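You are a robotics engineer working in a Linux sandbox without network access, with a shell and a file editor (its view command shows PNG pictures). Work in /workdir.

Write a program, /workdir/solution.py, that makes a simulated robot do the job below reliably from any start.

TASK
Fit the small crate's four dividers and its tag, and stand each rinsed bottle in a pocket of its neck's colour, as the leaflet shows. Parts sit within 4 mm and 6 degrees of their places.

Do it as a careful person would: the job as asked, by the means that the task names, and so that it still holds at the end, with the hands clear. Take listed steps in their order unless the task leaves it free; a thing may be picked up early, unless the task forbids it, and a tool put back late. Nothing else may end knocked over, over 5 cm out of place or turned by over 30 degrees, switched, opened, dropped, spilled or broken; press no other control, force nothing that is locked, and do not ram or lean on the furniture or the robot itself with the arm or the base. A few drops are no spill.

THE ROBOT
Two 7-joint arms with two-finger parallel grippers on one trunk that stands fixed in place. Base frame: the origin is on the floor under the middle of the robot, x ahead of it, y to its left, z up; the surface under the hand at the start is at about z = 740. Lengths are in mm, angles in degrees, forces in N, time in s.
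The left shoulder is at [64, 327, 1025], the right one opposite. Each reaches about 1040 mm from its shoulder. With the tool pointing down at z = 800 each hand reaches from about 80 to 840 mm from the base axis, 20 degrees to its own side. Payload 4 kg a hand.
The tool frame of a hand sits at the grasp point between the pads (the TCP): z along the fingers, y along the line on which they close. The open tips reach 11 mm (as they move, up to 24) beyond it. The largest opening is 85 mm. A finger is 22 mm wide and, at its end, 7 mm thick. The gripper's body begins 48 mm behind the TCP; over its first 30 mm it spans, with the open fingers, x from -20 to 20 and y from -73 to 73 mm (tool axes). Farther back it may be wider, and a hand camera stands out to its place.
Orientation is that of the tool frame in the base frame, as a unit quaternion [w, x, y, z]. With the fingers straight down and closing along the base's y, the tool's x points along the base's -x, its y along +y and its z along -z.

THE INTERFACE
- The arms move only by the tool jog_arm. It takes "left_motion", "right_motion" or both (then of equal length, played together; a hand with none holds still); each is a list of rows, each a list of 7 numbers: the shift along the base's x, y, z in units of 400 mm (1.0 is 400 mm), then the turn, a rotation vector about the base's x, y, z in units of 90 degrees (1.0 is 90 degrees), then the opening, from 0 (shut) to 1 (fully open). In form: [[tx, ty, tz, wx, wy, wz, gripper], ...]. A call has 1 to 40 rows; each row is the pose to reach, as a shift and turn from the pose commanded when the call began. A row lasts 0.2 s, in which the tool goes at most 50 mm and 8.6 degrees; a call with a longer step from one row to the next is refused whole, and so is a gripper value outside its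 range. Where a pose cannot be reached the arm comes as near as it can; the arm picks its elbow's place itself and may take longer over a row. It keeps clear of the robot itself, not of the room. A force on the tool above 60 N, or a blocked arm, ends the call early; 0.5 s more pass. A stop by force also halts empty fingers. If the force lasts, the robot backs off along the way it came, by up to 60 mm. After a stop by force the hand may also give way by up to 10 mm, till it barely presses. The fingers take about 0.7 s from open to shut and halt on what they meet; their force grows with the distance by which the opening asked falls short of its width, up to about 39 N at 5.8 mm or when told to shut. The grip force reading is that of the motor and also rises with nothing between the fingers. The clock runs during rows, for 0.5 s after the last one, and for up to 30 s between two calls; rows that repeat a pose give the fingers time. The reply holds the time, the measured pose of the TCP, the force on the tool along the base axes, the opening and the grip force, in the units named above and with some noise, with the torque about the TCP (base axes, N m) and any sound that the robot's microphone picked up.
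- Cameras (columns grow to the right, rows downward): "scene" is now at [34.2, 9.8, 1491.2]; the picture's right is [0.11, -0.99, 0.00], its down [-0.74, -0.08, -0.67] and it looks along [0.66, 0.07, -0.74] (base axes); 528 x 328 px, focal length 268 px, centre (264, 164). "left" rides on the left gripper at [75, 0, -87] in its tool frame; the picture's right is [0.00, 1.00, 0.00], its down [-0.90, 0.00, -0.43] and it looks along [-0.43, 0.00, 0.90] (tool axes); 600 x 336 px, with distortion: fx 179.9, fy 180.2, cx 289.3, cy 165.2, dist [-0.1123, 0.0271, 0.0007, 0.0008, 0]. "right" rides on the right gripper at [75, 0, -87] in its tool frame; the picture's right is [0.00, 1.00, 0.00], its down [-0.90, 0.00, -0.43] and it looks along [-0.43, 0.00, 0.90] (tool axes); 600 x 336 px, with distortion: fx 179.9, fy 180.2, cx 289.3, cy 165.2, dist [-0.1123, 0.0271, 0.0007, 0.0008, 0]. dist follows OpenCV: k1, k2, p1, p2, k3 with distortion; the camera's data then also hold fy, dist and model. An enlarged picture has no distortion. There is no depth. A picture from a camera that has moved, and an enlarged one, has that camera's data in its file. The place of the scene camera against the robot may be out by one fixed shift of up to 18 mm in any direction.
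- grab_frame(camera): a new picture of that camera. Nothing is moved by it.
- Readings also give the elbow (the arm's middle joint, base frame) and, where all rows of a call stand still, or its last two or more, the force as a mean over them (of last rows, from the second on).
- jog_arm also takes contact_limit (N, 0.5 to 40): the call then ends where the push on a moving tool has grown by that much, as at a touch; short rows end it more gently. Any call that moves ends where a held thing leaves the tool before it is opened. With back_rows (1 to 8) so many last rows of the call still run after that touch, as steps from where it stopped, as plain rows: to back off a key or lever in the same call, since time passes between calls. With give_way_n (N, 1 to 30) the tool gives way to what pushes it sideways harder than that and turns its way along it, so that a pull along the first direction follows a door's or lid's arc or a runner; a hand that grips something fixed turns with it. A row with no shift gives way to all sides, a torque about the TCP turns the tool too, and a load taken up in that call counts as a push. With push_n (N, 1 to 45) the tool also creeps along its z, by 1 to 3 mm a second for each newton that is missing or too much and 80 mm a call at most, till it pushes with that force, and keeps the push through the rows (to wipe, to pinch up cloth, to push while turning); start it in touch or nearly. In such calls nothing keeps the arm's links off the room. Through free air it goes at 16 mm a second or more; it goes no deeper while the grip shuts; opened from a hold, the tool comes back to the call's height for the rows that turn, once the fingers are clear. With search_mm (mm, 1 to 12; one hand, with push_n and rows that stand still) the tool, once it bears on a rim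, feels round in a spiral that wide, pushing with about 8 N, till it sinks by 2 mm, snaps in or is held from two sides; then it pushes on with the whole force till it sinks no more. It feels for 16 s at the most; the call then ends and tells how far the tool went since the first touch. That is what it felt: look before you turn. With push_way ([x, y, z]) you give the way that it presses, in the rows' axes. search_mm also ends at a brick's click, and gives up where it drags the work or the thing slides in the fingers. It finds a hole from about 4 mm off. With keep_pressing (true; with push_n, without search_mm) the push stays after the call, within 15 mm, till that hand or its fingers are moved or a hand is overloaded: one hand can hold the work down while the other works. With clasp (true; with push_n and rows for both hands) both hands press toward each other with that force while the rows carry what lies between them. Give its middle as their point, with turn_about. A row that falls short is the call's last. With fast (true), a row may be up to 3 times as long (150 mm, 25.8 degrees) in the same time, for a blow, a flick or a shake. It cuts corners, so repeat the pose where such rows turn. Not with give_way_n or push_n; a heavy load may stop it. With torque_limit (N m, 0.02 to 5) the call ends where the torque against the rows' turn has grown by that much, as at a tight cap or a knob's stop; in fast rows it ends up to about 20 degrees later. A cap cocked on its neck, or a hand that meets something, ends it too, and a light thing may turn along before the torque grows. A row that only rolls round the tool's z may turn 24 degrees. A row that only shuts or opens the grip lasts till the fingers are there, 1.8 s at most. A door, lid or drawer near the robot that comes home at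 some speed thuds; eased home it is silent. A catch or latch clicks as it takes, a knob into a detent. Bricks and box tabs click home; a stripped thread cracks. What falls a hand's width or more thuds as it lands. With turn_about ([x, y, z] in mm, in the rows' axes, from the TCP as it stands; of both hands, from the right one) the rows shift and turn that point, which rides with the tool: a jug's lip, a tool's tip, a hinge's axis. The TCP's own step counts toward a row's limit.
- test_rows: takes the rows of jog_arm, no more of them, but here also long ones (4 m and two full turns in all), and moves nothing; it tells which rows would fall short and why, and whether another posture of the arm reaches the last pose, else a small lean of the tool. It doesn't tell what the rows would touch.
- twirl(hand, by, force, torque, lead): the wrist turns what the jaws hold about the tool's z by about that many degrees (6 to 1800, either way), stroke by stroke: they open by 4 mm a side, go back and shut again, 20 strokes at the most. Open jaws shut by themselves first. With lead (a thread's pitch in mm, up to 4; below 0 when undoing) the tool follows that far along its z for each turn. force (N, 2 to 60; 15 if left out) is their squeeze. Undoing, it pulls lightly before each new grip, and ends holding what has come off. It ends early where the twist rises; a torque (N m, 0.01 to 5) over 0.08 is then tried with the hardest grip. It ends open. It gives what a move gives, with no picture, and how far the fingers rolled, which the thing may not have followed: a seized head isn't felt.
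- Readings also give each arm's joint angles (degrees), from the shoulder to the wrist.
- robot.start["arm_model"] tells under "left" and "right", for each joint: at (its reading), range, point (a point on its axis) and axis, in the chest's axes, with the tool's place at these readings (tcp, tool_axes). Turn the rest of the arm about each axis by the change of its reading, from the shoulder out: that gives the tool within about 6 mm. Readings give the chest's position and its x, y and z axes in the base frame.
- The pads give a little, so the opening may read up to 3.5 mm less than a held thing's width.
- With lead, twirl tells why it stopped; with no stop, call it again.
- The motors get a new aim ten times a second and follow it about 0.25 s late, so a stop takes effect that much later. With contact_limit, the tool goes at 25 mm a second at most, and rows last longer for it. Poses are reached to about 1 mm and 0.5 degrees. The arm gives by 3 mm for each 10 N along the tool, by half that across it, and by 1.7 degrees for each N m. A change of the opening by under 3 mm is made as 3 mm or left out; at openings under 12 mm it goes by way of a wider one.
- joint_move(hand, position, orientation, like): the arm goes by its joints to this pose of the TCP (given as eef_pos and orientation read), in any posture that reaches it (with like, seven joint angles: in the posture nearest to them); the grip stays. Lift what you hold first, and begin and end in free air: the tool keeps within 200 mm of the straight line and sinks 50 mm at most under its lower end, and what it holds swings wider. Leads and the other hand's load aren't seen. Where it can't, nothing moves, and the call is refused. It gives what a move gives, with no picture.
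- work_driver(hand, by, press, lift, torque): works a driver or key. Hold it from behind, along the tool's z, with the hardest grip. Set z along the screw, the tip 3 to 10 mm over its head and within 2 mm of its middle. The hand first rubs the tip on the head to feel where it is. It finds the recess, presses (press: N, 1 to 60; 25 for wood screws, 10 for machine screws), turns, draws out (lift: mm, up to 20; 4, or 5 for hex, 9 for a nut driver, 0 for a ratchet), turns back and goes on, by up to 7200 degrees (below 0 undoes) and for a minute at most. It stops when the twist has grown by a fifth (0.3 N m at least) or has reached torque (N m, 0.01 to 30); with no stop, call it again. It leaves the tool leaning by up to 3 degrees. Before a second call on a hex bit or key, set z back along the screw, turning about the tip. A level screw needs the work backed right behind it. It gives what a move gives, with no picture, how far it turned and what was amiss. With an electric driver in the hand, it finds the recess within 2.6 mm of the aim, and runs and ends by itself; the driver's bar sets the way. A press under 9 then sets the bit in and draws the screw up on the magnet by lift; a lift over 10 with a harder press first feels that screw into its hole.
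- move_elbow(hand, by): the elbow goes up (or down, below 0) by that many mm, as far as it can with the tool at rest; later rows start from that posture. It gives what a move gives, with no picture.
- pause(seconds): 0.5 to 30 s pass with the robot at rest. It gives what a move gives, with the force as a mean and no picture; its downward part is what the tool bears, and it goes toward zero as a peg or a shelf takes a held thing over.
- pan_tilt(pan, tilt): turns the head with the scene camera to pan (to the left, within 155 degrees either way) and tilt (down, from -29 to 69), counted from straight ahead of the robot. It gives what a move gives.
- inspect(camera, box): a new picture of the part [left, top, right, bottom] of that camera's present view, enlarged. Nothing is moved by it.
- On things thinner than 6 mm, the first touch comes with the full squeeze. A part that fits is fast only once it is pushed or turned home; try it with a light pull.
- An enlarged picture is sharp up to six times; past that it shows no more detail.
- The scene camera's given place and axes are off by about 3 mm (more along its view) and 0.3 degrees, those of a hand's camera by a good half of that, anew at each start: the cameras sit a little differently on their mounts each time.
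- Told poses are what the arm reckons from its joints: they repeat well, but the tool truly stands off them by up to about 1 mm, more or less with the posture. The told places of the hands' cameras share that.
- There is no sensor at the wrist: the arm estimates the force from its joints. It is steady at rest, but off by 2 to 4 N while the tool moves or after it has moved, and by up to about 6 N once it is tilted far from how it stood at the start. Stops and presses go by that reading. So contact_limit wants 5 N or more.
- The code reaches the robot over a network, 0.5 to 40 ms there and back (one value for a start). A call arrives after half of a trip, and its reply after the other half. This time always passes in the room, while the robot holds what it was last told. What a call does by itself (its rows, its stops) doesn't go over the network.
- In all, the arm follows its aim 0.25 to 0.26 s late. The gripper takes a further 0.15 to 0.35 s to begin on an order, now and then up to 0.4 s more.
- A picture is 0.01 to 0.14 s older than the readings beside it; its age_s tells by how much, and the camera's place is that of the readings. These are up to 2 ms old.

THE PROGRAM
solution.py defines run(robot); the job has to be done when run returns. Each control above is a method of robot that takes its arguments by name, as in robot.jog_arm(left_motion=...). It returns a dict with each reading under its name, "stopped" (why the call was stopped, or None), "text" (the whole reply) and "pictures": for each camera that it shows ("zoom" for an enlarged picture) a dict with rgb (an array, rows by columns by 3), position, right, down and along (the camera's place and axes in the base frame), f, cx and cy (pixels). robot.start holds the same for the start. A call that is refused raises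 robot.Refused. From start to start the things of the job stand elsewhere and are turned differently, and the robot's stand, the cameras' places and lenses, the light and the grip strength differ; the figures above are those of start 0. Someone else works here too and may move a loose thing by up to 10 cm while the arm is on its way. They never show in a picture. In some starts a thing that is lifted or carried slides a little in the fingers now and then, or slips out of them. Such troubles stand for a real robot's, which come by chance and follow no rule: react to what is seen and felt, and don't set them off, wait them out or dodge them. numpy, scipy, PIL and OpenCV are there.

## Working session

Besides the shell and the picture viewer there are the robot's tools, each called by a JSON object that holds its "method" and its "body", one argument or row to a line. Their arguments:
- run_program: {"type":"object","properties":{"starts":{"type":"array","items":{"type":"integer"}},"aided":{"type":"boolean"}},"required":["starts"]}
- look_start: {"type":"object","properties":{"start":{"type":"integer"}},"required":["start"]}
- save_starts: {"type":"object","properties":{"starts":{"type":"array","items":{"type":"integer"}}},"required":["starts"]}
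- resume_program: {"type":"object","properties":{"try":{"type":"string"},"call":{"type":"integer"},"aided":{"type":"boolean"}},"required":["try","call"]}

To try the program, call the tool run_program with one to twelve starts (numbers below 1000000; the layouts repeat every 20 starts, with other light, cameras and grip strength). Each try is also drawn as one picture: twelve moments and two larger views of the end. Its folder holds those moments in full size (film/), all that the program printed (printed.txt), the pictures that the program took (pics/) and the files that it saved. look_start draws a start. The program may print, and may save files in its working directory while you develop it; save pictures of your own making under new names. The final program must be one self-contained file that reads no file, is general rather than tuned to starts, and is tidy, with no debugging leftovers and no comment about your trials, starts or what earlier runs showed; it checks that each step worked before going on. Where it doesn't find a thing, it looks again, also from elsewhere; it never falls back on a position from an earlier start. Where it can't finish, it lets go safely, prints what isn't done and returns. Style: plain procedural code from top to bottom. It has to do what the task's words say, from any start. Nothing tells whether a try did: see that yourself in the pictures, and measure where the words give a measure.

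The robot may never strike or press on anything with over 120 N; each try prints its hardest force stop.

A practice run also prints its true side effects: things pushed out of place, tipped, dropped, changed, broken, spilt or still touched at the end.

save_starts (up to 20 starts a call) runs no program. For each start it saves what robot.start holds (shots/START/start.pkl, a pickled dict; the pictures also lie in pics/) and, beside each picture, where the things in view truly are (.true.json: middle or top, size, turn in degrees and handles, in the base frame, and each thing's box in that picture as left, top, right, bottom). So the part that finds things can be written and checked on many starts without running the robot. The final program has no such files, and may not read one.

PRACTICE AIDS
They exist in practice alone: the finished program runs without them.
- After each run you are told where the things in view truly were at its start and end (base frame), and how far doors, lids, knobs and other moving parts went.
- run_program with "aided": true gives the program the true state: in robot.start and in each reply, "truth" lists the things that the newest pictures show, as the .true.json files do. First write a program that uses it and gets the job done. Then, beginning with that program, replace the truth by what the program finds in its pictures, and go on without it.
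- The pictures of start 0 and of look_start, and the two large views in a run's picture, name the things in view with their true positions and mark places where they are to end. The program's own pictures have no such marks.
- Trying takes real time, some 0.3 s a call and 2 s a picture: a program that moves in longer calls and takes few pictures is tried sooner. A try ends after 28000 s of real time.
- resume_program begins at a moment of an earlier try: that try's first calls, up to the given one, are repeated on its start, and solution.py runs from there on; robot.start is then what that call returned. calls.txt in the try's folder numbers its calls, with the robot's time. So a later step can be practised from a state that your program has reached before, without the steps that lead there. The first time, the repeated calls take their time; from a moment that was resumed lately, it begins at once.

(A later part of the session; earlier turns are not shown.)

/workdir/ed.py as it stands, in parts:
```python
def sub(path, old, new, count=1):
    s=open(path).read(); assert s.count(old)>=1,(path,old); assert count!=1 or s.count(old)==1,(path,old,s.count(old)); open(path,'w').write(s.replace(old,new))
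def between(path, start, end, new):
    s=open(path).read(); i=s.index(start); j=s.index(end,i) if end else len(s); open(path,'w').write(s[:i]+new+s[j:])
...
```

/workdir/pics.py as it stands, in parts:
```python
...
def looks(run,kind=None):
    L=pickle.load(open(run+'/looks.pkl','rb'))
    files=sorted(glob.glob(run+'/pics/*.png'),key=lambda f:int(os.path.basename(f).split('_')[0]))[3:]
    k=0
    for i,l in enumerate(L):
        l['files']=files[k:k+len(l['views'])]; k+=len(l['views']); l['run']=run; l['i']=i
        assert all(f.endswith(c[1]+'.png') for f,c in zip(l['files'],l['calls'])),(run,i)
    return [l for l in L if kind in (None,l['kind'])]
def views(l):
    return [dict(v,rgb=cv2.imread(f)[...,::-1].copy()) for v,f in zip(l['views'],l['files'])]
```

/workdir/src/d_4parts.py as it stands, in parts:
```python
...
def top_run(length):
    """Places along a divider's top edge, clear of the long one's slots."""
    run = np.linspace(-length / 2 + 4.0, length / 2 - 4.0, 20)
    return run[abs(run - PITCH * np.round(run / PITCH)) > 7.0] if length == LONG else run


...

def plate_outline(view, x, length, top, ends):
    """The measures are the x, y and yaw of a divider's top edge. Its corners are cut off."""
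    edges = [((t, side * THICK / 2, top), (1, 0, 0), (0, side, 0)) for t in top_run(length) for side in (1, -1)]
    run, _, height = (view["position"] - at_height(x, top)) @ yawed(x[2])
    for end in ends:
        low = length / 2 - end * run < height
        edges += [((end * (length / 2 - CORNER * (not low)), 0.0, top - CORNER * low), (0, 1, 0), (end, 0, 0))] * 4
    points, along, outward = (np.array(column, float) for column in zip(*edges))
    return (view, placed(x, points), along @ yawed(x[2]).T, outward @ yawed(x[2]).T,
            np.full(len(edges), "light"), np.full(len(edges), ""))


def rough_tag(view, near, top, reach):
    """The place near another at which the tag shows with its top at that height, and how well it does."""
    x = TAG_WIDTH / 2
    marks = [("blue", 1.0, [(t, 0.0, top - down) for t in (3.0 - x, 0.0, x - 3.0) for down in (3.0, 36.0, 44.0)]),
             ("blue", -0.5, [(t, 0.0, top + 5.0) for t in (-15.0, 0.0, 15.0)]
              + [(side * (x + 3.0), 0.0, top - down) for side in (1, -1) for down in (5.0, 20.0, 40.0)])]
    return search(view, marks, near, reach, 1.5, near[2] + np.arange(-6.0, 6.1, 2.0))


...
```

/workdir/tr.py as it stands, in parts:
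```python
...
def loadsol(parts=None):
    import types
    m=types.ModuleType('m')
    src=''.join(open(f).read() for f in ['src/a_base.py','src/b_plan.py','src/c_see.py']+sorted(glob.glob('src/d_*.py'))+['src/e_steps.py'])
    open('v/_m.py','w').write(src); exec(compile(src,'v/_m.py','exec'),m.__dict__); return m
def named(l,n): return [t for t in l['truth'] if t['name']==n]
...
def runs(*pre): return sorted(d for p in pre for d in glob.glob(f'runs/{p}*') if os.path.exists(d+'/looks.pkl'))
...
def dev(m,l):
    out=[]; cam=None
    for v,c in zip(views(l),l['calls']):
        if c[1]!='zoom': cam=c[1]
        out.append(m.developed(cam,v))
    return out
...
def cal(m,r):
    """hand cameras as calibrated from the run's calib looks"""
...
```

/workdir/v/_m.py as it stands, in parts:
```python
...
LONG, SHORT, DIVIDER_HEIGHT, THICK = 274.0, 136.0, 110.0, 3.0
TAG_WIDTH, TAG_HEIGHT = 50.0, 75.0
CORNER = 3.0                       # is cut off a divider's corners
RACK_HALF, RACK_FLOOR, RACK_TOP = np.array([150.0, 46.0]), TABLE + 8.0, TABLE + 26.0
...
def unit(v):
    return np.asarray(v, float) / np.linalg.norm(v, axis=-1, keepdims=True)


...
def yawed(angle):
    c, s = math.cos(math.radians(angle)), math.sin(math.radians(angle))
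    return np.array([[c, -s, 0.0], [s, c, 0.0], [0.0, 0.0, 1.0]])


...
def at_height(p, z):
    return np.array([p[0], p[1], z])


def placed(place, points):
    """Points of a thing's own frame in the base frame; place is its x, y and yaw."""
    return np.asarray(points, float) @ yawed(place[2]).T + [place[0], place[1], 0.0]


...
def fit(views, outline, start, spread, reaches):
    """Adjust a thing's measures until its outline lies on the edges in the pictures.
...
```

```bash
cd /workdir && cat src/dev_old.py.txt; cat src/probe2.py
```

```text
# ======== development hooks (aided runs only) ========
import pickle, time, os
D = {"truth": [], "log": [], "n": 0, "pics": True, "known": {}}
_call = call
np.set_printoptions(precision=1, suppress=True, linewidth=220)


def call(control, **a):
    r = _call(control, **a)
    D["n"] += 1
    if "truth" in r and r.get("pictures"):
        D["truth"] = r["truth"]
    if control in ("jog_arm", "joint_move"):
        h = a.get("hand") or ("left" if "left_motion" in a else "right")
        print(f"  #{D['n']} t={r['time']} {control[:3]} {h[0]} p={r[h+'_eef_pos']} F={r[h+'_contact_force']} M={r[h+'_moment']} o={r[h+'_opening']} q={np.round(r[h+'_joint angles']).astype(int).tolist()}",
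              "lim" if "contact_limit" in a else "", (r["stopped"] or "")[:90])
        extra = [l for l in r["text"].split("\n") if "sound" in l or "short" in l or "heard" in l]
        if extra: print("     TEXT", extra)
    return r


def log(kind, views, **more):
    if not D["pics"]:
        return
    D["log"].append(dict(kind=kind, n=D["n"], views=[{k: v for k, v in view.items() if k != "rgb"} for view in views],
                         calls=list(D["shots"][-len(views):]), truth=D["truth"], now={k: v for k, v in S["now"].items() if k not in ("pictures", "text", "arm_model", "truth")},
                         world=pickle.loads(pickle.dumps(W)), **pickle.loads(pickle.dumps(more))))
    pickle.dump(D["log"], open("looks.pkl", "wb"))


D["shots"] = []
_picture, _enlarged = picture, enlarged


def picture(camera):
    v = _picture(camera); D["shots"].append((D["n"], camera)); return v


def enlarged(camera, whole, points, most=4.0):
    keep = D["truth"]
    v = _enlarged(camera, whole, points, most); D["shots"].append((D["n"], "zoom"))
    D["truth"] = merged(keep, D["truth"])
    return v


def merged(a, b):
    out = {}
    for t in list(a) + list(b):
        out[(t["name"], tuple(np.round(np.array(t["centre"]) / 8)))] = t
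    res = []
    for t in out.values():
        if not any(u["name"] == t["name"] and np.linalg.norm(np.array(u["centre"]) - t["centre"]) < 12 for u in res):
            res.append(t)
    return res


def named(name):
    found = [t for t in D["truth"] if t["name"] == name]
    if name in ("small tub", "divider rack"):
        found = found or [t for t in S["robot"].start.get("truth", []) if t["name"] == name]
    return found


def true_crate(t):
    c = np.array(t["centre"], float) - 4.5 * yawed(t["yaw"])[:, 0]
    return np.array([c[0], c[1], t["yaw"]])


def true_bottle(t, tubyaw=None):
    colour = t["name"].split("-")[0]
    c = np.array(t["centre"], float)
    if t["tilt"] < 30:
        axis = UP
    else:
        base = tubyaw + 90
        axis = yawed(base if colour in ("pink", "purple") else base + 180)[:, 0]
    return {"colour": colour, "foot": c - 114.0 * axis, "axis": axis}


def survey():
    for hand in HANDS:
        go_home(hand)
    views, truth = [], []
    call("pan_tilt", pan=2.0, tilt=50.0)
    call("pause", seconds=0.5)
    whole = picture("scene"); views.append(whole); truth = merged(truth, D["truth"])
    h, w = whole["rgb"].shape[:2]
    for row, col in itertools.product(range(3), range(3)):
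        views.append(call("inspect", camera="scene", box=[col * w / 3, row * h / 3, (col + 1) * w / 3, (row + 1) * h / 3])["pictures"]["zoom"])
        D["shots"].append((D["n"], "zoom"))
    D["truth"] = truth
    c = true_crate(named("small crate")[0])
    rk = named("divider rack")
    if rk:
        rack = np.array([*rk[0]["centre"][:2], rk[0]["yaw"]], float)
    else:
        t = named("long divider")[0]
        rack = np.array([*(np.array(t["centre"]) - 34 * yawed(t["yaw"] + 90)[:, 0])[:2], t["yaw"]], float)
        rack = W["boxes"].get("rack", (rack,))[0]
    tb = named("small tub")[0]
    tub = np.array([*tb["centre"][:2], tb["yaw"]], float)
    for hand in HANDS:
        whole = picture(hand); views.append(whole); truth = merged(truth, D["truth"])
        side = 1 if hand == "left" else -1
        views.append(enlarged(hand, whole, [(x, 330 * side + y, 900) for x in (350, 850) for y in (-300, 300)]))
    D["truth"] = truth
    log("survey", views)
    W["bottles"] = []
    set_crate(c)
    W["boxes"]["rack"] = rack, RACK_HALF, RACK_FLOOR + DIVIDER_HEIGHT
    set_tub(tub)
    W["plates"] = []
    W["fitted"] = set()
    for t in named("long divider") + named("short divider"):
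        length = LONG if t["name"][0] == "l" else SHORT
        if box_distance(np.array(t["centre"], float), c, CRATE_HALF, RIM) < 0:
            W["fitted"].add((length, PITCH * round(((np.array(t["centre"]) - at_height(c, 0)) @ yawed(c[2]))[0] / PITCH)))
        elif t["tilt"] < 8:
            W["plates"].append({"length": length, "place": np.array([*t["centre"][:2], t["yaw"]], float)})
    if not W["plates"]:
        W["boxes"]["rack"] = rack, RACK_HALF, TABLE + 26.0
    t = named("crate tag")
    W["tag"] = np.array([*t[0]["centre"][:2], t[0]["yaw"]], float) if t else None
    for t in truth:
        if t["name"].endswith("bottle"):
            b = true_bottle(t, tub[2])
            for side in (1, -1):
                if np.linalg.norm(b["foot"] - pocket(c, b["colour"], side)) < 20:
                    b["side"] = side
            W["bottles"].append(b)
    note_ground()
    W["stale"] = False
    print("SURVEY", W["crate"], len(W["plates"]), len(W["bottles"]), W["left_bound"], "reach", reach_left_over(W["crate"][None]))


def rest():
    call("pause", seconds=0.5)


def with_scene(views):
    keep = D["truth"]
    views.append(picture("scene")); D["truth"] = merged(keep, D["truth"])
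    return views


def crate_pictures(hand):
    rest()
    whole = picture(hand); views = [whole]
    views.append(enlarged(hand, whole, placed(W["crate"], [(x, y, RIM) for x in (-150, 150) for y in (-90, 90)])))
    log("calib", views, hand=hand)
    return views


def true_hand_camera(hand, looks):
    set_crate(true_crate(named("small crate")[0]))


def see_bottle_in_crate(hand, bottle):
    see_bottle(hand, bottle, "placed")
    print("MISS", np.linalg.norm((bottle["foot"] - min((pocket(W["crate"], bottle["colour"], s) for s in (1, -1)), key=lambda p: np.linalg.norm(p - bottle["foot"])))[:2]).round(1))


def see_crate(hand):
    rest()
    whole = picture(hand); views = [whole]
    views.append(enlarged(hand, whole, placed(W["crate"], [(x, y, RIM) for x in (-150, 150) for y in (-90, 90)])))
    if S["load"][hand]:
        with_scene(views)
    log("crate", views, hand=hand, load=(S["load"][hand] or {}).get("what"))
    c = true_crate(named("small crate")[0])
    print("CRATE", c, "change", c - W["crate"], [(t["name"], t["centre"], t.get("yaw"), t.get("tilt")) for t in D["truth"]
          if np.linalg.norm(np.array(t["centre"])[:2] - pose(hand)[0][:2]) < 25 and t["name"] != "marble"])
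    moved = np.linalg.norm((c - W["crate"])[:2])
    c[2] = W["crate"][2] + wrapped(c[2] - W["crate"][2])
    set_crate(c)
    if moved > 40 and S["load"][hand] is None:
        raise Setback("the crate has been moved")


def see_plate(hand, plate):
    rest()
    whole = picture(hand); views = [whole]
    top = RACK_FLOOR + DIVIDER_HEIGHT
    for end in (1, -1):
        views.append(enlarged(hand, whole, placed(plate["place"], [(end * x, y, top) for x in (0, plate["length"] / 2 + 15) for y in (-20, 20)])))
    log("plate", with_scene(views), hand=hand, plate=plate)
    t = min(named("long divider" if plate["length"] == LONG else "short divider"), key=lambda t: np.linalg.norm(t["centre"][:2] - plate["place"][:2]))
    new = np.array([*t["centre"][:2], t["yaw"]], float)
    print("PLATE", new, "change", new - plate["place"], t["tilt"])
    if np.linalg.norm((new - plate["place"])[:2]) > 20:
        raise Setback("the divider has been moved")
    plate["place"] = new


def see_divider_in(hand, length, offset):
    g = groove(length, offset)
    t = min(named("long divider" if length == LONG else "short divider"), key=lambda t: np.linalg.norm(t["centre"][:2] - g[:2]))
    print("IN", t["centre"], t["yaw"], t["tilt"], "groove", g)
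    ok = np.linalg.norm(t["centre"] - at_height(g, 801)) < 4
    if ok:
        W["fitted"].add((length, offset))
    if not W["plates"]:
        W["boxes"]["rack"] = W["boxes"]["rack"][0], RACK_HALF, TABLE + 26.0
    return ok


def see_bottle(hand, bottle, kind="bottle"):
    rest()
    whole = picture(hand); views = [whole]
    heights = (30, 228) if not is_upright(bottle) else (189, 228)
    views.append(enlarged(hand, whole, np.vstack([around(bottle["foot"] + h * bottle["axis"], 40) for h in heights])))
    if kind == "placed":
        views.append(enlarged(hand, whole, placed(W["crate"], [(x, y, RIM) for x in (-150, 150) for y in (-90, 90)])))
        foot = bottle["foot"]; side = bottle.pop("side", None)
        set_crate(true_crate(named("small crate")[0]))
        if side: bottle["side"] = side
    elif bottle["foot"][2] < 800:
        with_scene(views)
    log(kind, views, hand=hand, bottle=bottle)
    middle = bottle["foot"] + 114 * bottle["axis"]
    ts = named(bottle["colour"] + "-necked bottle")
    if not ts:
        raise Setback("the bottle is not to be seen")
    t = min(ts, key=lambda t: np.linalg.norm(t["centre"] - middle))
    change = t["centre"] - middle
    print("BOTTLE", bottle["colour"], t["centre"], t["yaw"], t["tilt"], "change", change)
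    if np.linalg.norm(change) > 25 or (t["tilt"] < 30) != is_upright(bottle):
        raise Setback("the bottle has been moved")
    bottle["foot"] = bottle["foot"] + change


def see_tag(hand):
    rest()
    whole = picture(hand); views = [whole]
    views.append(enlarged(hand, whole, around(at_height(W["tag"], 800), 50)))
    log("tag", with_scene(views), hand=hand)
    t = named("crate tag")[0]
    new = np.array([*t["centre"][:2], t["yaw"]], float)
    print("TAG", new, "change", new - W["tag"], t["tilt"])
    if np.linalg.norm((new - W["tag"])[:2]) > 20:
        raise Setback("the tag has been moved")
    W["tag"] = new


_attempt = attempt


def attempt(what, step, *a):
    print("=====", what, "t", S["now"]["time"], "cpu", round(time.process_time()))
    return _attempt(what, step, *a)


_choose = choose


def choose(hand, routes, costs, width, spare=None):
    b = _choose(hand, routes, costs, width, spare)
    print("CHOOSE", hand, len(routes), "->", b[0], "cost", round(float(b[2]), 1), "prior", None if b[0] is None else round(float(costs[b[0]]), 1), b[1])
    return b


_run = run


def run(robot):
    _run(robot)
    if D["pics"]:
        survey()

import pickle
def run(robot):
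    S.update(robot=robot, now=robot.start, load=dict.fromkeys(HANDS), grip=dict.fromkeys(HANDS, FULL_OPENING),
             arm={hand: read_arm_model(robot.start, hand) for hand in HANDS}, aim={})
    for hand in HANDS:
        note_aim(hand)
    begin_seeing()
    clear_hands()
    call("pan_tilt", pan=2.0, tilt=50.0)
    call("pause", seconds=0.5)
    views, calls, truth = [], [], {}
    def shot(name, r):
        v = r["pictures"][name]; views.append({k: x for k, x in v.items() if k != "rgb"}); calls.append((0, name))
        if name != "zoom":
            for t in r["truth"]: truth[(t["name"], tuple(t["centre"]))] = t
        return v
    h, w = shot("scene", call("grab_frame", camera="scene"))["rgb"].shape[:2]
    for row, col in itertools.product(range(3), range(3)):
        shot("zoom", call("inspect", camera="scene", box=[col * w / 3, row * h / 3, (col + 1) * w / 3, (row + 1) * h / 3]))
    for hand in HANDS:
        shot(hand, call("grab_frame", camera=hand))
        shot("zoom", call("inspect", camera=hand, box=[150, 0, 450, 168]))
    pickle.dump([dict(kind="survey", views=views, calls=calls, truth=list(truth.values()), start_truth=robot.start.get("truth"))], open("looks.pkl", "wb"))
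```

```bash
cd /workdir && cat tr.py t_p.py t_pc.py ed.py rs.sh
```

```text
"""truth helpers for offline work"""
import glob, numpy as np, cv2, pickle, importlib.util
from pics import *
np.set_printoptions(precision=2,suppress=True,linewidth=200)
def loadsol(parts=None):
    import types
    m=types.ModuleType('m')
    src=''.join(open(f).read() for f in ['src/a_base.py','src/b_plan.py','src/c_see.py']+sorted(glob.glob('src/d_*.py'))+['src/e_steps.py'])
    open('v/_m.py','w').write(src); exec(compile(src,'v/_m.py','exec'),m.__dict__); return m
def named(l,n): return [t for t in l['truth'] if t['name']==n]
def tcrate(l):
    t=named(l,'small crate')[0]; a=np.radians(t['yaw'])
    return np.array([t['centre'][0]-4.5*np.cos(a),t['centre'][1]-4.5*np.sin(a),t['yaw']])
def runs(*pre): return sorted(d for p in pre for d in glob.glob(f'runs/{p}*') if os.path.exists(d+'/looks.pkl'))
def reset(m,r):
    m.S.update(gains={},errors={c:np.zeros(6) for c in ('scene','left','right')}); m.S['patch_edges']=m.patch_edges()
    l=looks(r,'survey')[0]
    for v,c in zip(views(l),l['calls']):
        if c[1]!='zoom': m.developed(c[1],v)
def dev(m,l):
    out=[]; cam=None
    for v,c in zip(views(l),l['calls']):
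        if c[1]!='zoom': cam=c[1]
        out.append(m.developed(cam,v))
    return out
def draw(m,v,P,col=(255,255,255),im=None,sc=1):
    if im is None: im=cv2.resize((np.clip(v['rgb'][...,::-1],0,1)*255).astype(np.uint8),None,fx=sc,fy=sc,interpolation=cv2.INTER_CUBIC)
    for u in m.project(v,P).reshape(-1,2): cv2.circle(im,tuple(np.clip(np.rint((u*sc-.5)*16),-1e6,1e6).astype(int).tolist()),16,col,-1,cv2.LINE_AA,4)
    return im
def tile(ims,ncol):
    H=max(i.shape[0] for i in ims); W=max(i.shape[1] for i in ims)
    M=np.zeros((-(-len(ims)//ncol)*H,ncol*W,3),np.uint8)
    for k,im in enumerate(ims): M[k//ncol*H:k//ncol*H+im.shape[0],k%ncol*W:k%ncol*W+im.shape[1]]=im
    return M
def pano(m,l):
    V=dev(m,l); return m.stitched(V[0],V[1:10])
def alltruth(l):
    n=int(l['run'].split('start')[1])%20; T=list(l['truth'])
    st=pickle.load(open(glob.glob(f'runs/01[12]_start{100+n}')[0]+'/looks.pkl','rb'))[0]['start_truth']
    return T+[t for t in st if t['name'] in('small tub','divider rack') and not any(u['name']==t['name'] for u in T)]
def calpano(m,l,first=None):
    """panorama with the scene camera shifted so that the crate is where it truly is"""
    p=pano(m,l); t=tcrate(l)
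    s=m.rough_crate(p,t,60,6); x,d,a=m.fit([p],m.crate_outline,[*s,0],[30,30,3,15],(5,3,2,1.5))
    sh=np.array([t[0]-x[0],t[1]-x[1],-x[3]])
    m.S['errors']['scene'][:3]+=np.array([p['right'],p['down'],p['along']])@sh
    p['position']=p['position']+sh
    return p
def tbottles(m,l):
    T=alltruth(l); tub=[t for t in T if t['name']=='small tub']; out=[]
    for t in T:
        if t['name'].endswith('bottle'):
            c=t['name'].split('-')[0]; ce=np.array(t['centre'],float)
            if t['tilt']<30: ax=m.UP
            else:
                ax=m.yawed(t['yaw'])[:,0]; ax=ax*np.sign(ax[0])*(1 if c in('pink','purple') else -1)
                if abs(ax[0])<.7: ax=m.yawed(t['yaw']+90)[:,0]; ax=ax*np.sign(ax[0])*(1 if c in('pink','purple') else -1)
            if not any(np.linalg.norm(b['foot']-(ce-114*ax))<12 for b in out): out.append(dict(colour=c,foot=ce-114*ax,axis=ax))
    return out
def cal(m,r):
    """hand cameras as calibrated from the run's calib looks"""
    reset(m,r); f=r+'/cal.pkl'
    if os.path.exists(f): m.S['errors'].update(pickle.load(open(f,'rb'))); return
    L=looks(r,'calib')
    for hand in m.HANDS:
        ls=[l for l in L if l['hand']==hand]
        if not ls: continue
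        V=[dev(m,l) for l in ls]; t=tcrate(ls[0])
        x,d,a=m.fit([v[1] for v in V],m.crate_outline,[*t,0]+[0]*6,[30,30,3,.7,2,2,3,.3,.3,.3],(6,3,2,1.5,1.5))
        m.S['errors'][hand]=x[4:]; print(r,hand,x[:4]-[*t,0],x[4:],round(a,2))
    pickle.dump({h:m.S['errors'][h] for h in m.HANDS},open(f,'wb'))
def tbottle(m,l):
    b=l['bottle']; mid=b['foot']+114*b['axis']
    t=min(named(l,b['colour']+'-necked bottle'),key=lambda t:np.linalg.norm(t['centre']-mid))
    return np.array(t['centre'],float),t
from tr import *
import time,collections
m=loadsol(); R=collections.defaultdict(list)
def err(p,t):
    if p is None: return [99,99,99]
    e=np.array([p[0]-t['centre'][0],p[1]-t['centre'][1],0])@m.yawed(t['yaw']); return [e[0],e[1],(p[2]-t['yaw']+90)%180-90]
for r in runs('010','011','012'):
  reset(m,r)
  for k,l in enumerate(looks(r,'survey')):
    p=calpano(m,l) if k==0 else pano(m,l); T=alltruth(l); one=lambda n:[t for t in T if t['name']==n]; t0=time.time()
    R['tub'].append(err(m.find_tub(p),one('small tub')[0]))
    rack=m.find_rack(p); R['rack'].append(err(rack,one('divider rack')[0]))
    if rack is None: continue
    for L,x,y in m.RACK_PLACES:
        near=np.array([*m.placed(rack,[x,y,0])[:2],rack[2]])
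        pl,s=m.rough_plate(p,L,near,858,10)
        t=min(one('long divider' if L==m.LONG else 'short divider'),key=lambda t:np.linalg.norm(t['centre'][:2]-near[:2]))
        if np.linalg.norm(t['centre'][:2]-near[:2])<15: R['plate%d%d'%(x,y)].append(err(pl,t)+[s])
        else: R['noplate'].append([s])
    tg,s=m.rough_tag(p,rack,823,160); t=one('crate tag')[0]
    if t['centre'][2]<800: R['tag'].append(err(tg,t)+[s])
    else: R['notag'].append([s])
    c=tcrate(l)
    for L,o in ((m.LONG,0),(m.SHORT,-69),(m.SHORT,0),(m.SHORT,69)):
        g=np.array([*m.placed(c,[o,0,0])[:2],c[2]+90*(L!=m.LONG)])
        R['in' if t['centre'][2]>800 else 'notin'].append([m.rough_plate(p,L,g,856,3)[1]])
    h=np.array([*m.placed(c,[145.5,0,0])[:2],c[2]+90]); tg,s=m.rough_tag(p,h,890,6)
    R['tagin' if t['centre'][2]>800 else 'tagnotin'].append(err(tg,t)+[s] if t['centre'][2]>800 else [s])
print(time.time()-t0)
for k,a in R.items(): a=np.array(a); print(k,len(a),'mean',a.mean(0),'sd',a.std(0),'min',a.min(0),'max',a.max(0))
from tr import *
import time,collections
m=loadsol(); R=collections.defaultdict(list); rng=np.random.default_rng(1); ims=[]
def err(p,t):
    e=np.array([p[0]-t['centre'][0],p[1]-t['centre'][1],0])@m.yawed(t['yaw']); return [e[0],e[1],(p[2]-t['yaw']+90)%180-90]
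for r in runs('010'):
  cal(m,r); L=looks(r)
  for i,l in enumerate(L):
    if l['kind']=='plate':
        V=dev(m,l); pl=l['plate']; n=pl['length']
        t=min(named(l,'long divider' if n==m.LONG else 'short divider'),key=lambda t:np.linalg.norm(t['centre'][:2]-pl['place'][:2]))
        near=pl['place']+rng.uniform(-1,1,3)*[8,8,1.5]
        s,q=m.rough_plate(V[0],n,near,858,14)
        x,d,a=m.fit(V[1:3],lambda v,x:m.plate_outline(v,x,n,858,(1,-1)),s,[4,4,2],(5,2,1.2,1.2))
        ends=[err(m.fit(V[1:3],lambda v,x:m.plate_outline(v,x,n,858,(e,)),x,[4,4,2],(2,1.2))[0],t)[0] for e in (1,-1)]
        R['plate'].append(err(s,t)+[q]+err(x,t)+[max(d[:2]),d[2],a,ends[0]-ends[1]]); print(r[-2:],i,n,np.array(R['plate'][-1]))
    if l['kind']=='tag':
        V=dev(m,l); t=named(l,'crate tag')[0]; near=l['world']['tag']+rng.uniform(-1,1,3)*[6,6,2]
        s,q=m.rough_tag(V[1],near,823,20)
        x,d,a=m.fit(V[1:2],lambda v,x:m.tag_outline(v,x,823),s,[4,4,4],(4,2,1.2,1.2))
        R['tag'].append(err(s,t)+[q]+err(x,t)+[*d,a]); print('TAG',np.array(R['tag'][-1]))
    if l['kind']=='crate':
        V=dev(m,l); t=tcrate(l)
        c=m.find_crate(V[:2],t+rng.uniform(-1,1,3)*[8,8,2],30,6); x,d,a=m.S['last']; e=x[:3]-t
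        R['crate '+str(l['load'])[:9]].append([*e,x[3],*d[:3],a])
        if c is None or abs(e).max()>2.2: print('CRATE',r,i,l['load'],e,d,a)
        if l['load'] is None and i>0 and L[i-1].get('load') and 'divider' in L[i-1]['load']:
            k=len(l['world']['fitted']); n,o=[(m.LONG,0),(m.SHORT,-69),(m.SHORT,0),(m.SHORT,69)][k]
            g=np.array([*m.placed(c,[o,0,0])[:2],c[2]+90*(n!=m.LONG)])
            y,d,a=m.fit(V[1:2],lambda v,x:m.plate_outline(v,x,n,856,()),g,[2,2,1],(3,2,1.2)); e=(np.array([*(y-g)[:2],0]))@m.yawed(g[2])
            R['in'].append([e[1],y[2]-g[2],a,m.rough_plate(V[0],n,g,856,3)[1]])
            if k<3:
                n,o=[(m.LONG,0),(m.SHORT,-69),(m.SHORT,0),(m.SHORT,69)][k+1]; g=np.array([*m.placed(c,[o,0,0])[:2],c[2]+90])
                R['notin'].append([m.fit(V[1:2],lambda v,x:m.plate_outline(v,x,n,856,()),g,[2,2,1],(3,2,1.2))[2],m.rough_plate(V[0],n,g,856,3)[1]])
for k,a in R.items(): a=np.array(a); print(k,len(a),'\n mean',a.mean(0),'\n sd  ',a.std(0),'\n min ',a.min(0),'\n max ',a.max(0))
def sub(path, old, new, count=1):
    s=open(path).read(); assert s.count(old)>=1,(path,old); assert count!=1 or s.count(old)==1,(path,old,s.count(old)); open(path,'w').write(s.replace(old,new))
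def between(path, start, end, new):
    s=open(path).read(); i=s.index(start); j=s.index(end,i) if end else len(s); open(path,'w').write(s[:i]+new+s[j:])
A,B,C,E,D='src/a_base.py','src/b_plan.py','src/c_see.py','src/e_steps.py','src/dev.py'
#!/bin/sh
for d in runs/$1*; do echo "$d: $(grep MISS $d/printed.txt | cut -d' ' -f2 | tr '\n' ' ')"; grep -h -E "^Setback|^While|^Not done|TEXT|Traceback" $d/printed.txt | cut -c1-200 | head -${2:-12}
python3 - $d <<'PY'
import sys,re,numpy as np
for l in open(sys.argv[1]+'/printed.txt'):
    m=re.search(r'change \[([^\]]*)\]',l)
    if m and np.abs(np.array(m.group(1).split(),float)).max()>7: print('    ',l[:120].strip())
PY
done
```

```bash
cd /workdir && export OMP_NUM_THREADS=1 && cat pics.py t_b.py t_bc.py && python3 - <<'E'
from tr import *
l=looks('runs/011_start100','survey')[0]
for v,c in zip(l['views'],l['calls']):
    print(c,{k:np.round(v[k],2).tolist() for k in v if k in('f','fy','cx','cy','dist','along','age_s')})
print([v['rgb'].shape for v in views(l)])
E
```

```text
import pickle,glob,os,cv2,numpy as np
def looks(run,kind=None):
    L=pickle.load(open(run+'/looks.pkl','rb'))
    files=sorted(glob.glob(run+'/pics/*.png'),key=lambda f:int(os.path.basename(f).split('_')[0]))[3:]
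    k=0
    for i,l in enumerate(L):
        l['files']=files[k:k+len(l['views'])]; k+=len(l['views']); l['run']=run; l['i']=i
        assert all(f.endswith(c[1]+'.png') for f,c in zip(l['files'],l['calls'])),(run,i)
    return [l for l in L if kind in (None,l['kind'])]
def views(l):
    return [dict(v,rgb=cv2.imread(f)[...,::-1].copy()) for v,f in zip(l['views'],l['files'])]
from tr import *
import time,sys
m=loadsol(); good=[]; bad=[]
lay=np.array([m.yawed(a)[:,0] for a in range(0,360,4)])
for r in runs('010','011','012'):
    reset(m,r); l=looks(r,'survey')[0]; p=calpano(m,l); T=tbottles(m,l); t0=time.time(); hit=0
    for col in m.COLOURS:
        F=m.seek_bottles(p,col,np.array([560,100,945.]),520,[m.UP],.7)+m.seek_bottles(p,col,np.array([560,0,771.]),600,lay,1.5)
        for b,a in F:
            e=min((np.linalg.norm(b['foot']+114*b['axis']-t['foot']-114*t['axis'])+50*np.linalg.norm(b['axis']-t['axis']),k) for k,t in enumerate(T) if t['colour']==col)
            t=T[e[1]]; row=(r[-3:],col,'S' if b['axis'][2]>.9 else 'L',round(float(b['dbg']),2),round(float(a),2))
            if e[0]<25: good.append(row+(b['foot']+114*b['axis']-t['foot']-114*t['axis'],m.wrapped(m.heading(b['axis'])-m.heading(t['axis'])) if row[2]=='L' else 0)); hit+=1
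            else: bad.append(row+(b['foot'].round(),))
    if hit!=8: print(r,hit,len(T))
print(time.time()-t0)
for k in 'SL':
    G=[g for g in good if g[2]==k]; E=np.array([[*g[5],g[6]] for g in G]); print(k,len(G),'mean',E.mean(0),'sd',E.std(0),'max',abs(E).max(0))
    for g in sorted(G,key=lambda g:g[4])[:6]: print('   good',g)
    for g in sorted(G,key=lambda g:g[3])[:4]: print('   good',g)
    for g in sorted([b for b in bad if b[2]==k],key=lambda g:-g[4])[:8]: print('   bad',g)
from tr import *
import collections,time
m=loadsol(); R=collections.defaultdict(list); rng=np.random.default_rng(0); ims=[]
for r in runs('010'):
    cal(m,r)
    for l in looks(r):
        if l['kind'] in('bottle','placed'):
            b=l['bottle']; c,t=tbottle(m,l); V=dev(m,l); v=V[1]; ax=b['axis']; mid=c+91*ax
            kind='placed' if l['kind']=='placed' else 'lying' if b['axis'][2]<.9 else 'held' if b['foot'][2]>800 else 'stand'
            near=mid+[*rng.uniform(-10,10,2),rng.uniform(-4,4) if kind=='held' else 0]
            axes=[m.yawed(a)@ax for a in range(-9,10,2)] if kind=='lying' else [ax]
            F=m.seek_bottles(v,b['colour'],near,24,axes,{'held':5,'lying':1.5}.get(kind,.7))
            if not F: print('NONE',r,l['i'],kind); continue
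            f,a=F[0]; e=f['foot']+114*f['axis']-c; row=[*e,f['dbg'],a]
            if kind=='placed':
                cr=m.find_crate([V[2]],tcrate(l)+[1,-1,.5]); x,d,ag=m.S['last']; ec=x[:3]-tcrate(l)
                row+=[*ec,*d[:3],ag,*(e[:2]-ec[:2])]
                if cr is None: print('no crate',r,l['i'],x,d,ag)
            R[kind].append(row)
            if a<.62:
                print(r,l['i'],kind,b['colour'],np.array(row)); im=draw(m,v,m.bottle_outline(v,np.array([*(f['foot']+205*f['axis']),0]),b['colour'],f['axis'])[1]); ims.append(im)
for k,a in R.items(): a=np.array(a); print(k,len(a),'\n mean',a.mean(0),'\n sd  ',a.std(0),'\n min ',a.min(0),'\n max ',a.max(0))
if ims: cv2.imwrite('v/a.png',tile(ims[:9],3))
(0, 'scene') {'along': [0.64, 0.02, -0.77], 'f': 231.0, 'cx': 264.0, 'cy': 164.0, 'age_s': 0.03}
(0, 'zoom') {'along': [0.64, 0.02, -0.77], 'f': 693.1, 'cx': 792.0, 'cy': 492.0, 'age_s': 0.02}
(0, 'zoom') {'along': [0.64, 0.02, -0.77], 'f': 693.1, 'cx': 264.0, 'cy': 492.0, 'age_s': 0.02}
(0, 'zoom') {'along': [0.64, 0.02, -0.77], 'f': 693.1, 'cx': -264.0, 'cy': 492.0, 'age_s': 0.04}
(0, 'zoom') {'along': [0.64, 0.02, -0.77], 'f': 692.7, 'cx': 791.5, 'cy': 164.0, 'age_s': 0.05}
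(0, 'zoom') {'along': [0.64, 0.02, -0.77], 'f': 692.7, 'cx': 264.0, 'cy': 164.0, 'age_s': 0.03}
(0, 'zoom') {'along': [0.64, 0.02, -0.77], 'f': 692.7, 'cx': -263.5, 'cy': 164.0, 'age_s': 0.05}
(0, 'zoom') {'along': [0.64, 0.02, -0.77], 'f': 693.1, 'cx': 792.0, 'cy': -164.0, 'age_s': 0.03}
(0, 'zoom') {'along': [0.64, 0.02, -0.77], 'f': 693.1, 'cx': 264.0, 'cy': -164.0, 'age_s': 0.03}
(0, 'zoom') {'along': [0.64, 0.02, -0.77], 'f': 693.1, 'cx': -264.0, 'cy': -164.0, 'age_s': 0.04}
(0, 'left') {'along': [0.01, -0.0, -1.0], 'f': 179.9, 'cx': 289.3, 'cy': 165.2, 'fy': 180.2, 'dist': [-0.11, 0.03, 0.0, 0.0, 0.0], 'age_s': 0.04}
(0, 'zoom') {'along': [0.01, -0.0, -1.0], 'f': 314.0, 'cx': 279.6, 'cy': 326.8, 'age_s': 0.02}
(0, 'right') {'along': [0.01, 0.0, -1.0], 'f': 179.9, 'cx': 289.3, 'cy': 165.2, 'fy': 180.2, 'dist': [-0.11, 0.03, 0.0, 0.0, 0.0], 'age_s': 0.02}
(0, 'zoom') {'along': [0.01, 0.0, -1.0], 'f': 314.0, 'cx': 279.6, 'cy': 326.8, 'age_s': 0.02}
[(328, 528, 3), (328, 528, 3), (328, 528, 3), (328, 528, 3), (328, 528, 3), (328, 528, 3), (328, 528, 3), (328, 528, 3), (328, 528, 3), (328, 528, 3), (336, 600, 3), (332, 600, 3), (336, 600, 3), (332, 600, 3)]
```

```bash
cd /workdir && export OMP_NUM_THREADS=1 && cp -r src src_bak5 && python3 - <<'E'
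from ed import *
sub(A,'CORNER = 3.0                       # is cut off a divider\'s corners','CORNER = 4.0                       # the radius of a divider\'s corners')
between('src/d_4parts.py','def plate_outline','def rough_tag','''def plate_outline(view, x, length, top, ends):
    """The measures are the x, y and yaw of a divider's top edge; ends names the rounded corners to use."""
    edges = [((t, side * THICK / 2, top), (1, 0, 0), (0, side, 0)) for t in top_run(length) for side in (1, -1)]
    eye = (view["position"] - at_height(x, top - CORNER)) @ yawed(x[2])
    for end in ends:
        centre = end * (length / 2 - CORNER)
        out = end * unit([eye[2], 0.0, centre - eye[0]])
        edges += [([centre, 0.0, top - CORNER] + CORNER * out, (0, 1, 0), out)] * 4
    points, along, outward = (np.array(column, float) for column in zip(*edges))
    return (view, placed(x, points), along @ yawed(x[2]).T, outward @ yawed(x[2]).T,
            np.full(len(edges), "light"), np.full(len(edges), ""))


''')
E
cat > t_end.py <<'E'
from tr import *
m=loadsol()
def err(p,t):
    e=np.array([p[0]-t['centre'][0],p[1]-t['centre'][1],0])@m.yawed(t['yaw']); return e[:2]
for r in runs('010'):
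  cal(m,r); L=looks(r)
  for i,l in enumerate(L):
    if l['kind']=='plate':
        V=dev(m,l); pl=l['plate']; n=pl['length']
        t=min(named(l,'long divider' if n==m.LONG else 'short divider'),key=lambda t:np.linalg.norm(t['centre'][:2]-pl['place'][:2]))
        s=np.array([*t['centre'][:2],t['yaw']]); eye=(V[1]['position']-m.at_height(s,858))@m.yawed(s[2]); k=int(np.sign(eye[0]))
        out=[]
        for e in (k,-k):
            x,d,a=m.fit(V[1:3],lambda v,x:m.plate_outline(v,x,n,858,(e,)),s,[4,4,2],(5,3,2,1.2))
            out+=[err(x,t)[0]*k,max(d[:2])]
        print(r[-2:],i,n,'eye',eye*[k,1,1],'near/doubt, far/doubt',np.array(out),'diff',round(out[0]-out[2],2),[round(v['f']) for v in V[1:3]])
E
python3 t_end.py
```

```text
20 9 274.0 eye [ 74.73  -0.29 243.35] near/doubt, far/doubt [0.42 0.21 1.92 0.32] diff -1.5 [692, 405]
20 12 136.0 eye [ 74.93  -0.18 242.35] near/doubt, far/doubt [3.12 0.21 1.29 0.28] diff 1.83 [694, 666]
20 15 136.0 eye [ 74.74   0.69 243.64] near/doubt, far/doubt [ 1.33  0.21 -1.12  0.28] diff 2.45 [666, 693]
20 18 136.0 eye [ 74.73  -0.01 243.55] near/doubt, far/doubt [ 1.94  0.21 -0.27  0.28] diff 2.21 [666, 693]
23 9 274.0 eye [ 77.1   -0.38 241.8 ] near/doubt, far/doubt [0.55 0.2  1.66 0.31] diff -1.11 [405, 692]
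23 12 136.0 eye [ 75.94   0.03 241.99] near/doubt, far/doubt [ 1.59  0.2  -0.93  0.27] diff 2.52 [693, 665]
23 15 136.0 eye [ 76.42   0.64 242.2 ] near/doubt, far/doubt [3.11 0.2  1.28 0.27] diff 1.84 [666, 694]
23 18 136.0 eye [ 76.02   0.15 241.9 ] near/doubt, far/doubt [3.   0.2  1.01 0.27] diff 1.98 [666, 693]
33 9 274.0 eye [ 74.42   0.   244.14] near/doubt, far/doubt [0.4  0.21 2.63 0.32] diff -2.22 [692, 406]
33 12 136.0 eye [ 73.82   0.11 244.44] near/doubt, far/doubt [2.93 0.21 1.9  0.28] diff 1.03 [694, 666]
33 15 136.0 eye [ 72.61   0.58 244.34] near/doubt, far/doubt [ 0.66  0.21 -0.92  0.28] diff 1.58 [665, 693]
33 18 136.0 eye [ 72.61   0.57 244.34] near/doubt, far/doubt [0.78 0.21 0.68 0.28] diff 0.1 [666, 693]
36 9 274.0 eye [ 73.47   0.73 243.51] near/doubt, far/doubt [-1.1   0.21  0.48  0.32] diff -1.58 [402, 692]
36 12 136.0 eye [ 73.59   0.44 243.4 ] near/doubt, far/doubt [1.37 0.21 0.   4.  ] diff 1.37 [665, 693]
36 15 136.0 eye [ 73.08   0.73 243.3 ] near/doubt, far/doubt [1.28 0.21 1.15 0.28] diff 0.13 [665, 693]
36 18 136.0 eye [ 73.09   0.13 243.6 ] near/doubt, far/doubt [1.45 0.21 0.03 0.28] diff 1.43 [665, 693]
```

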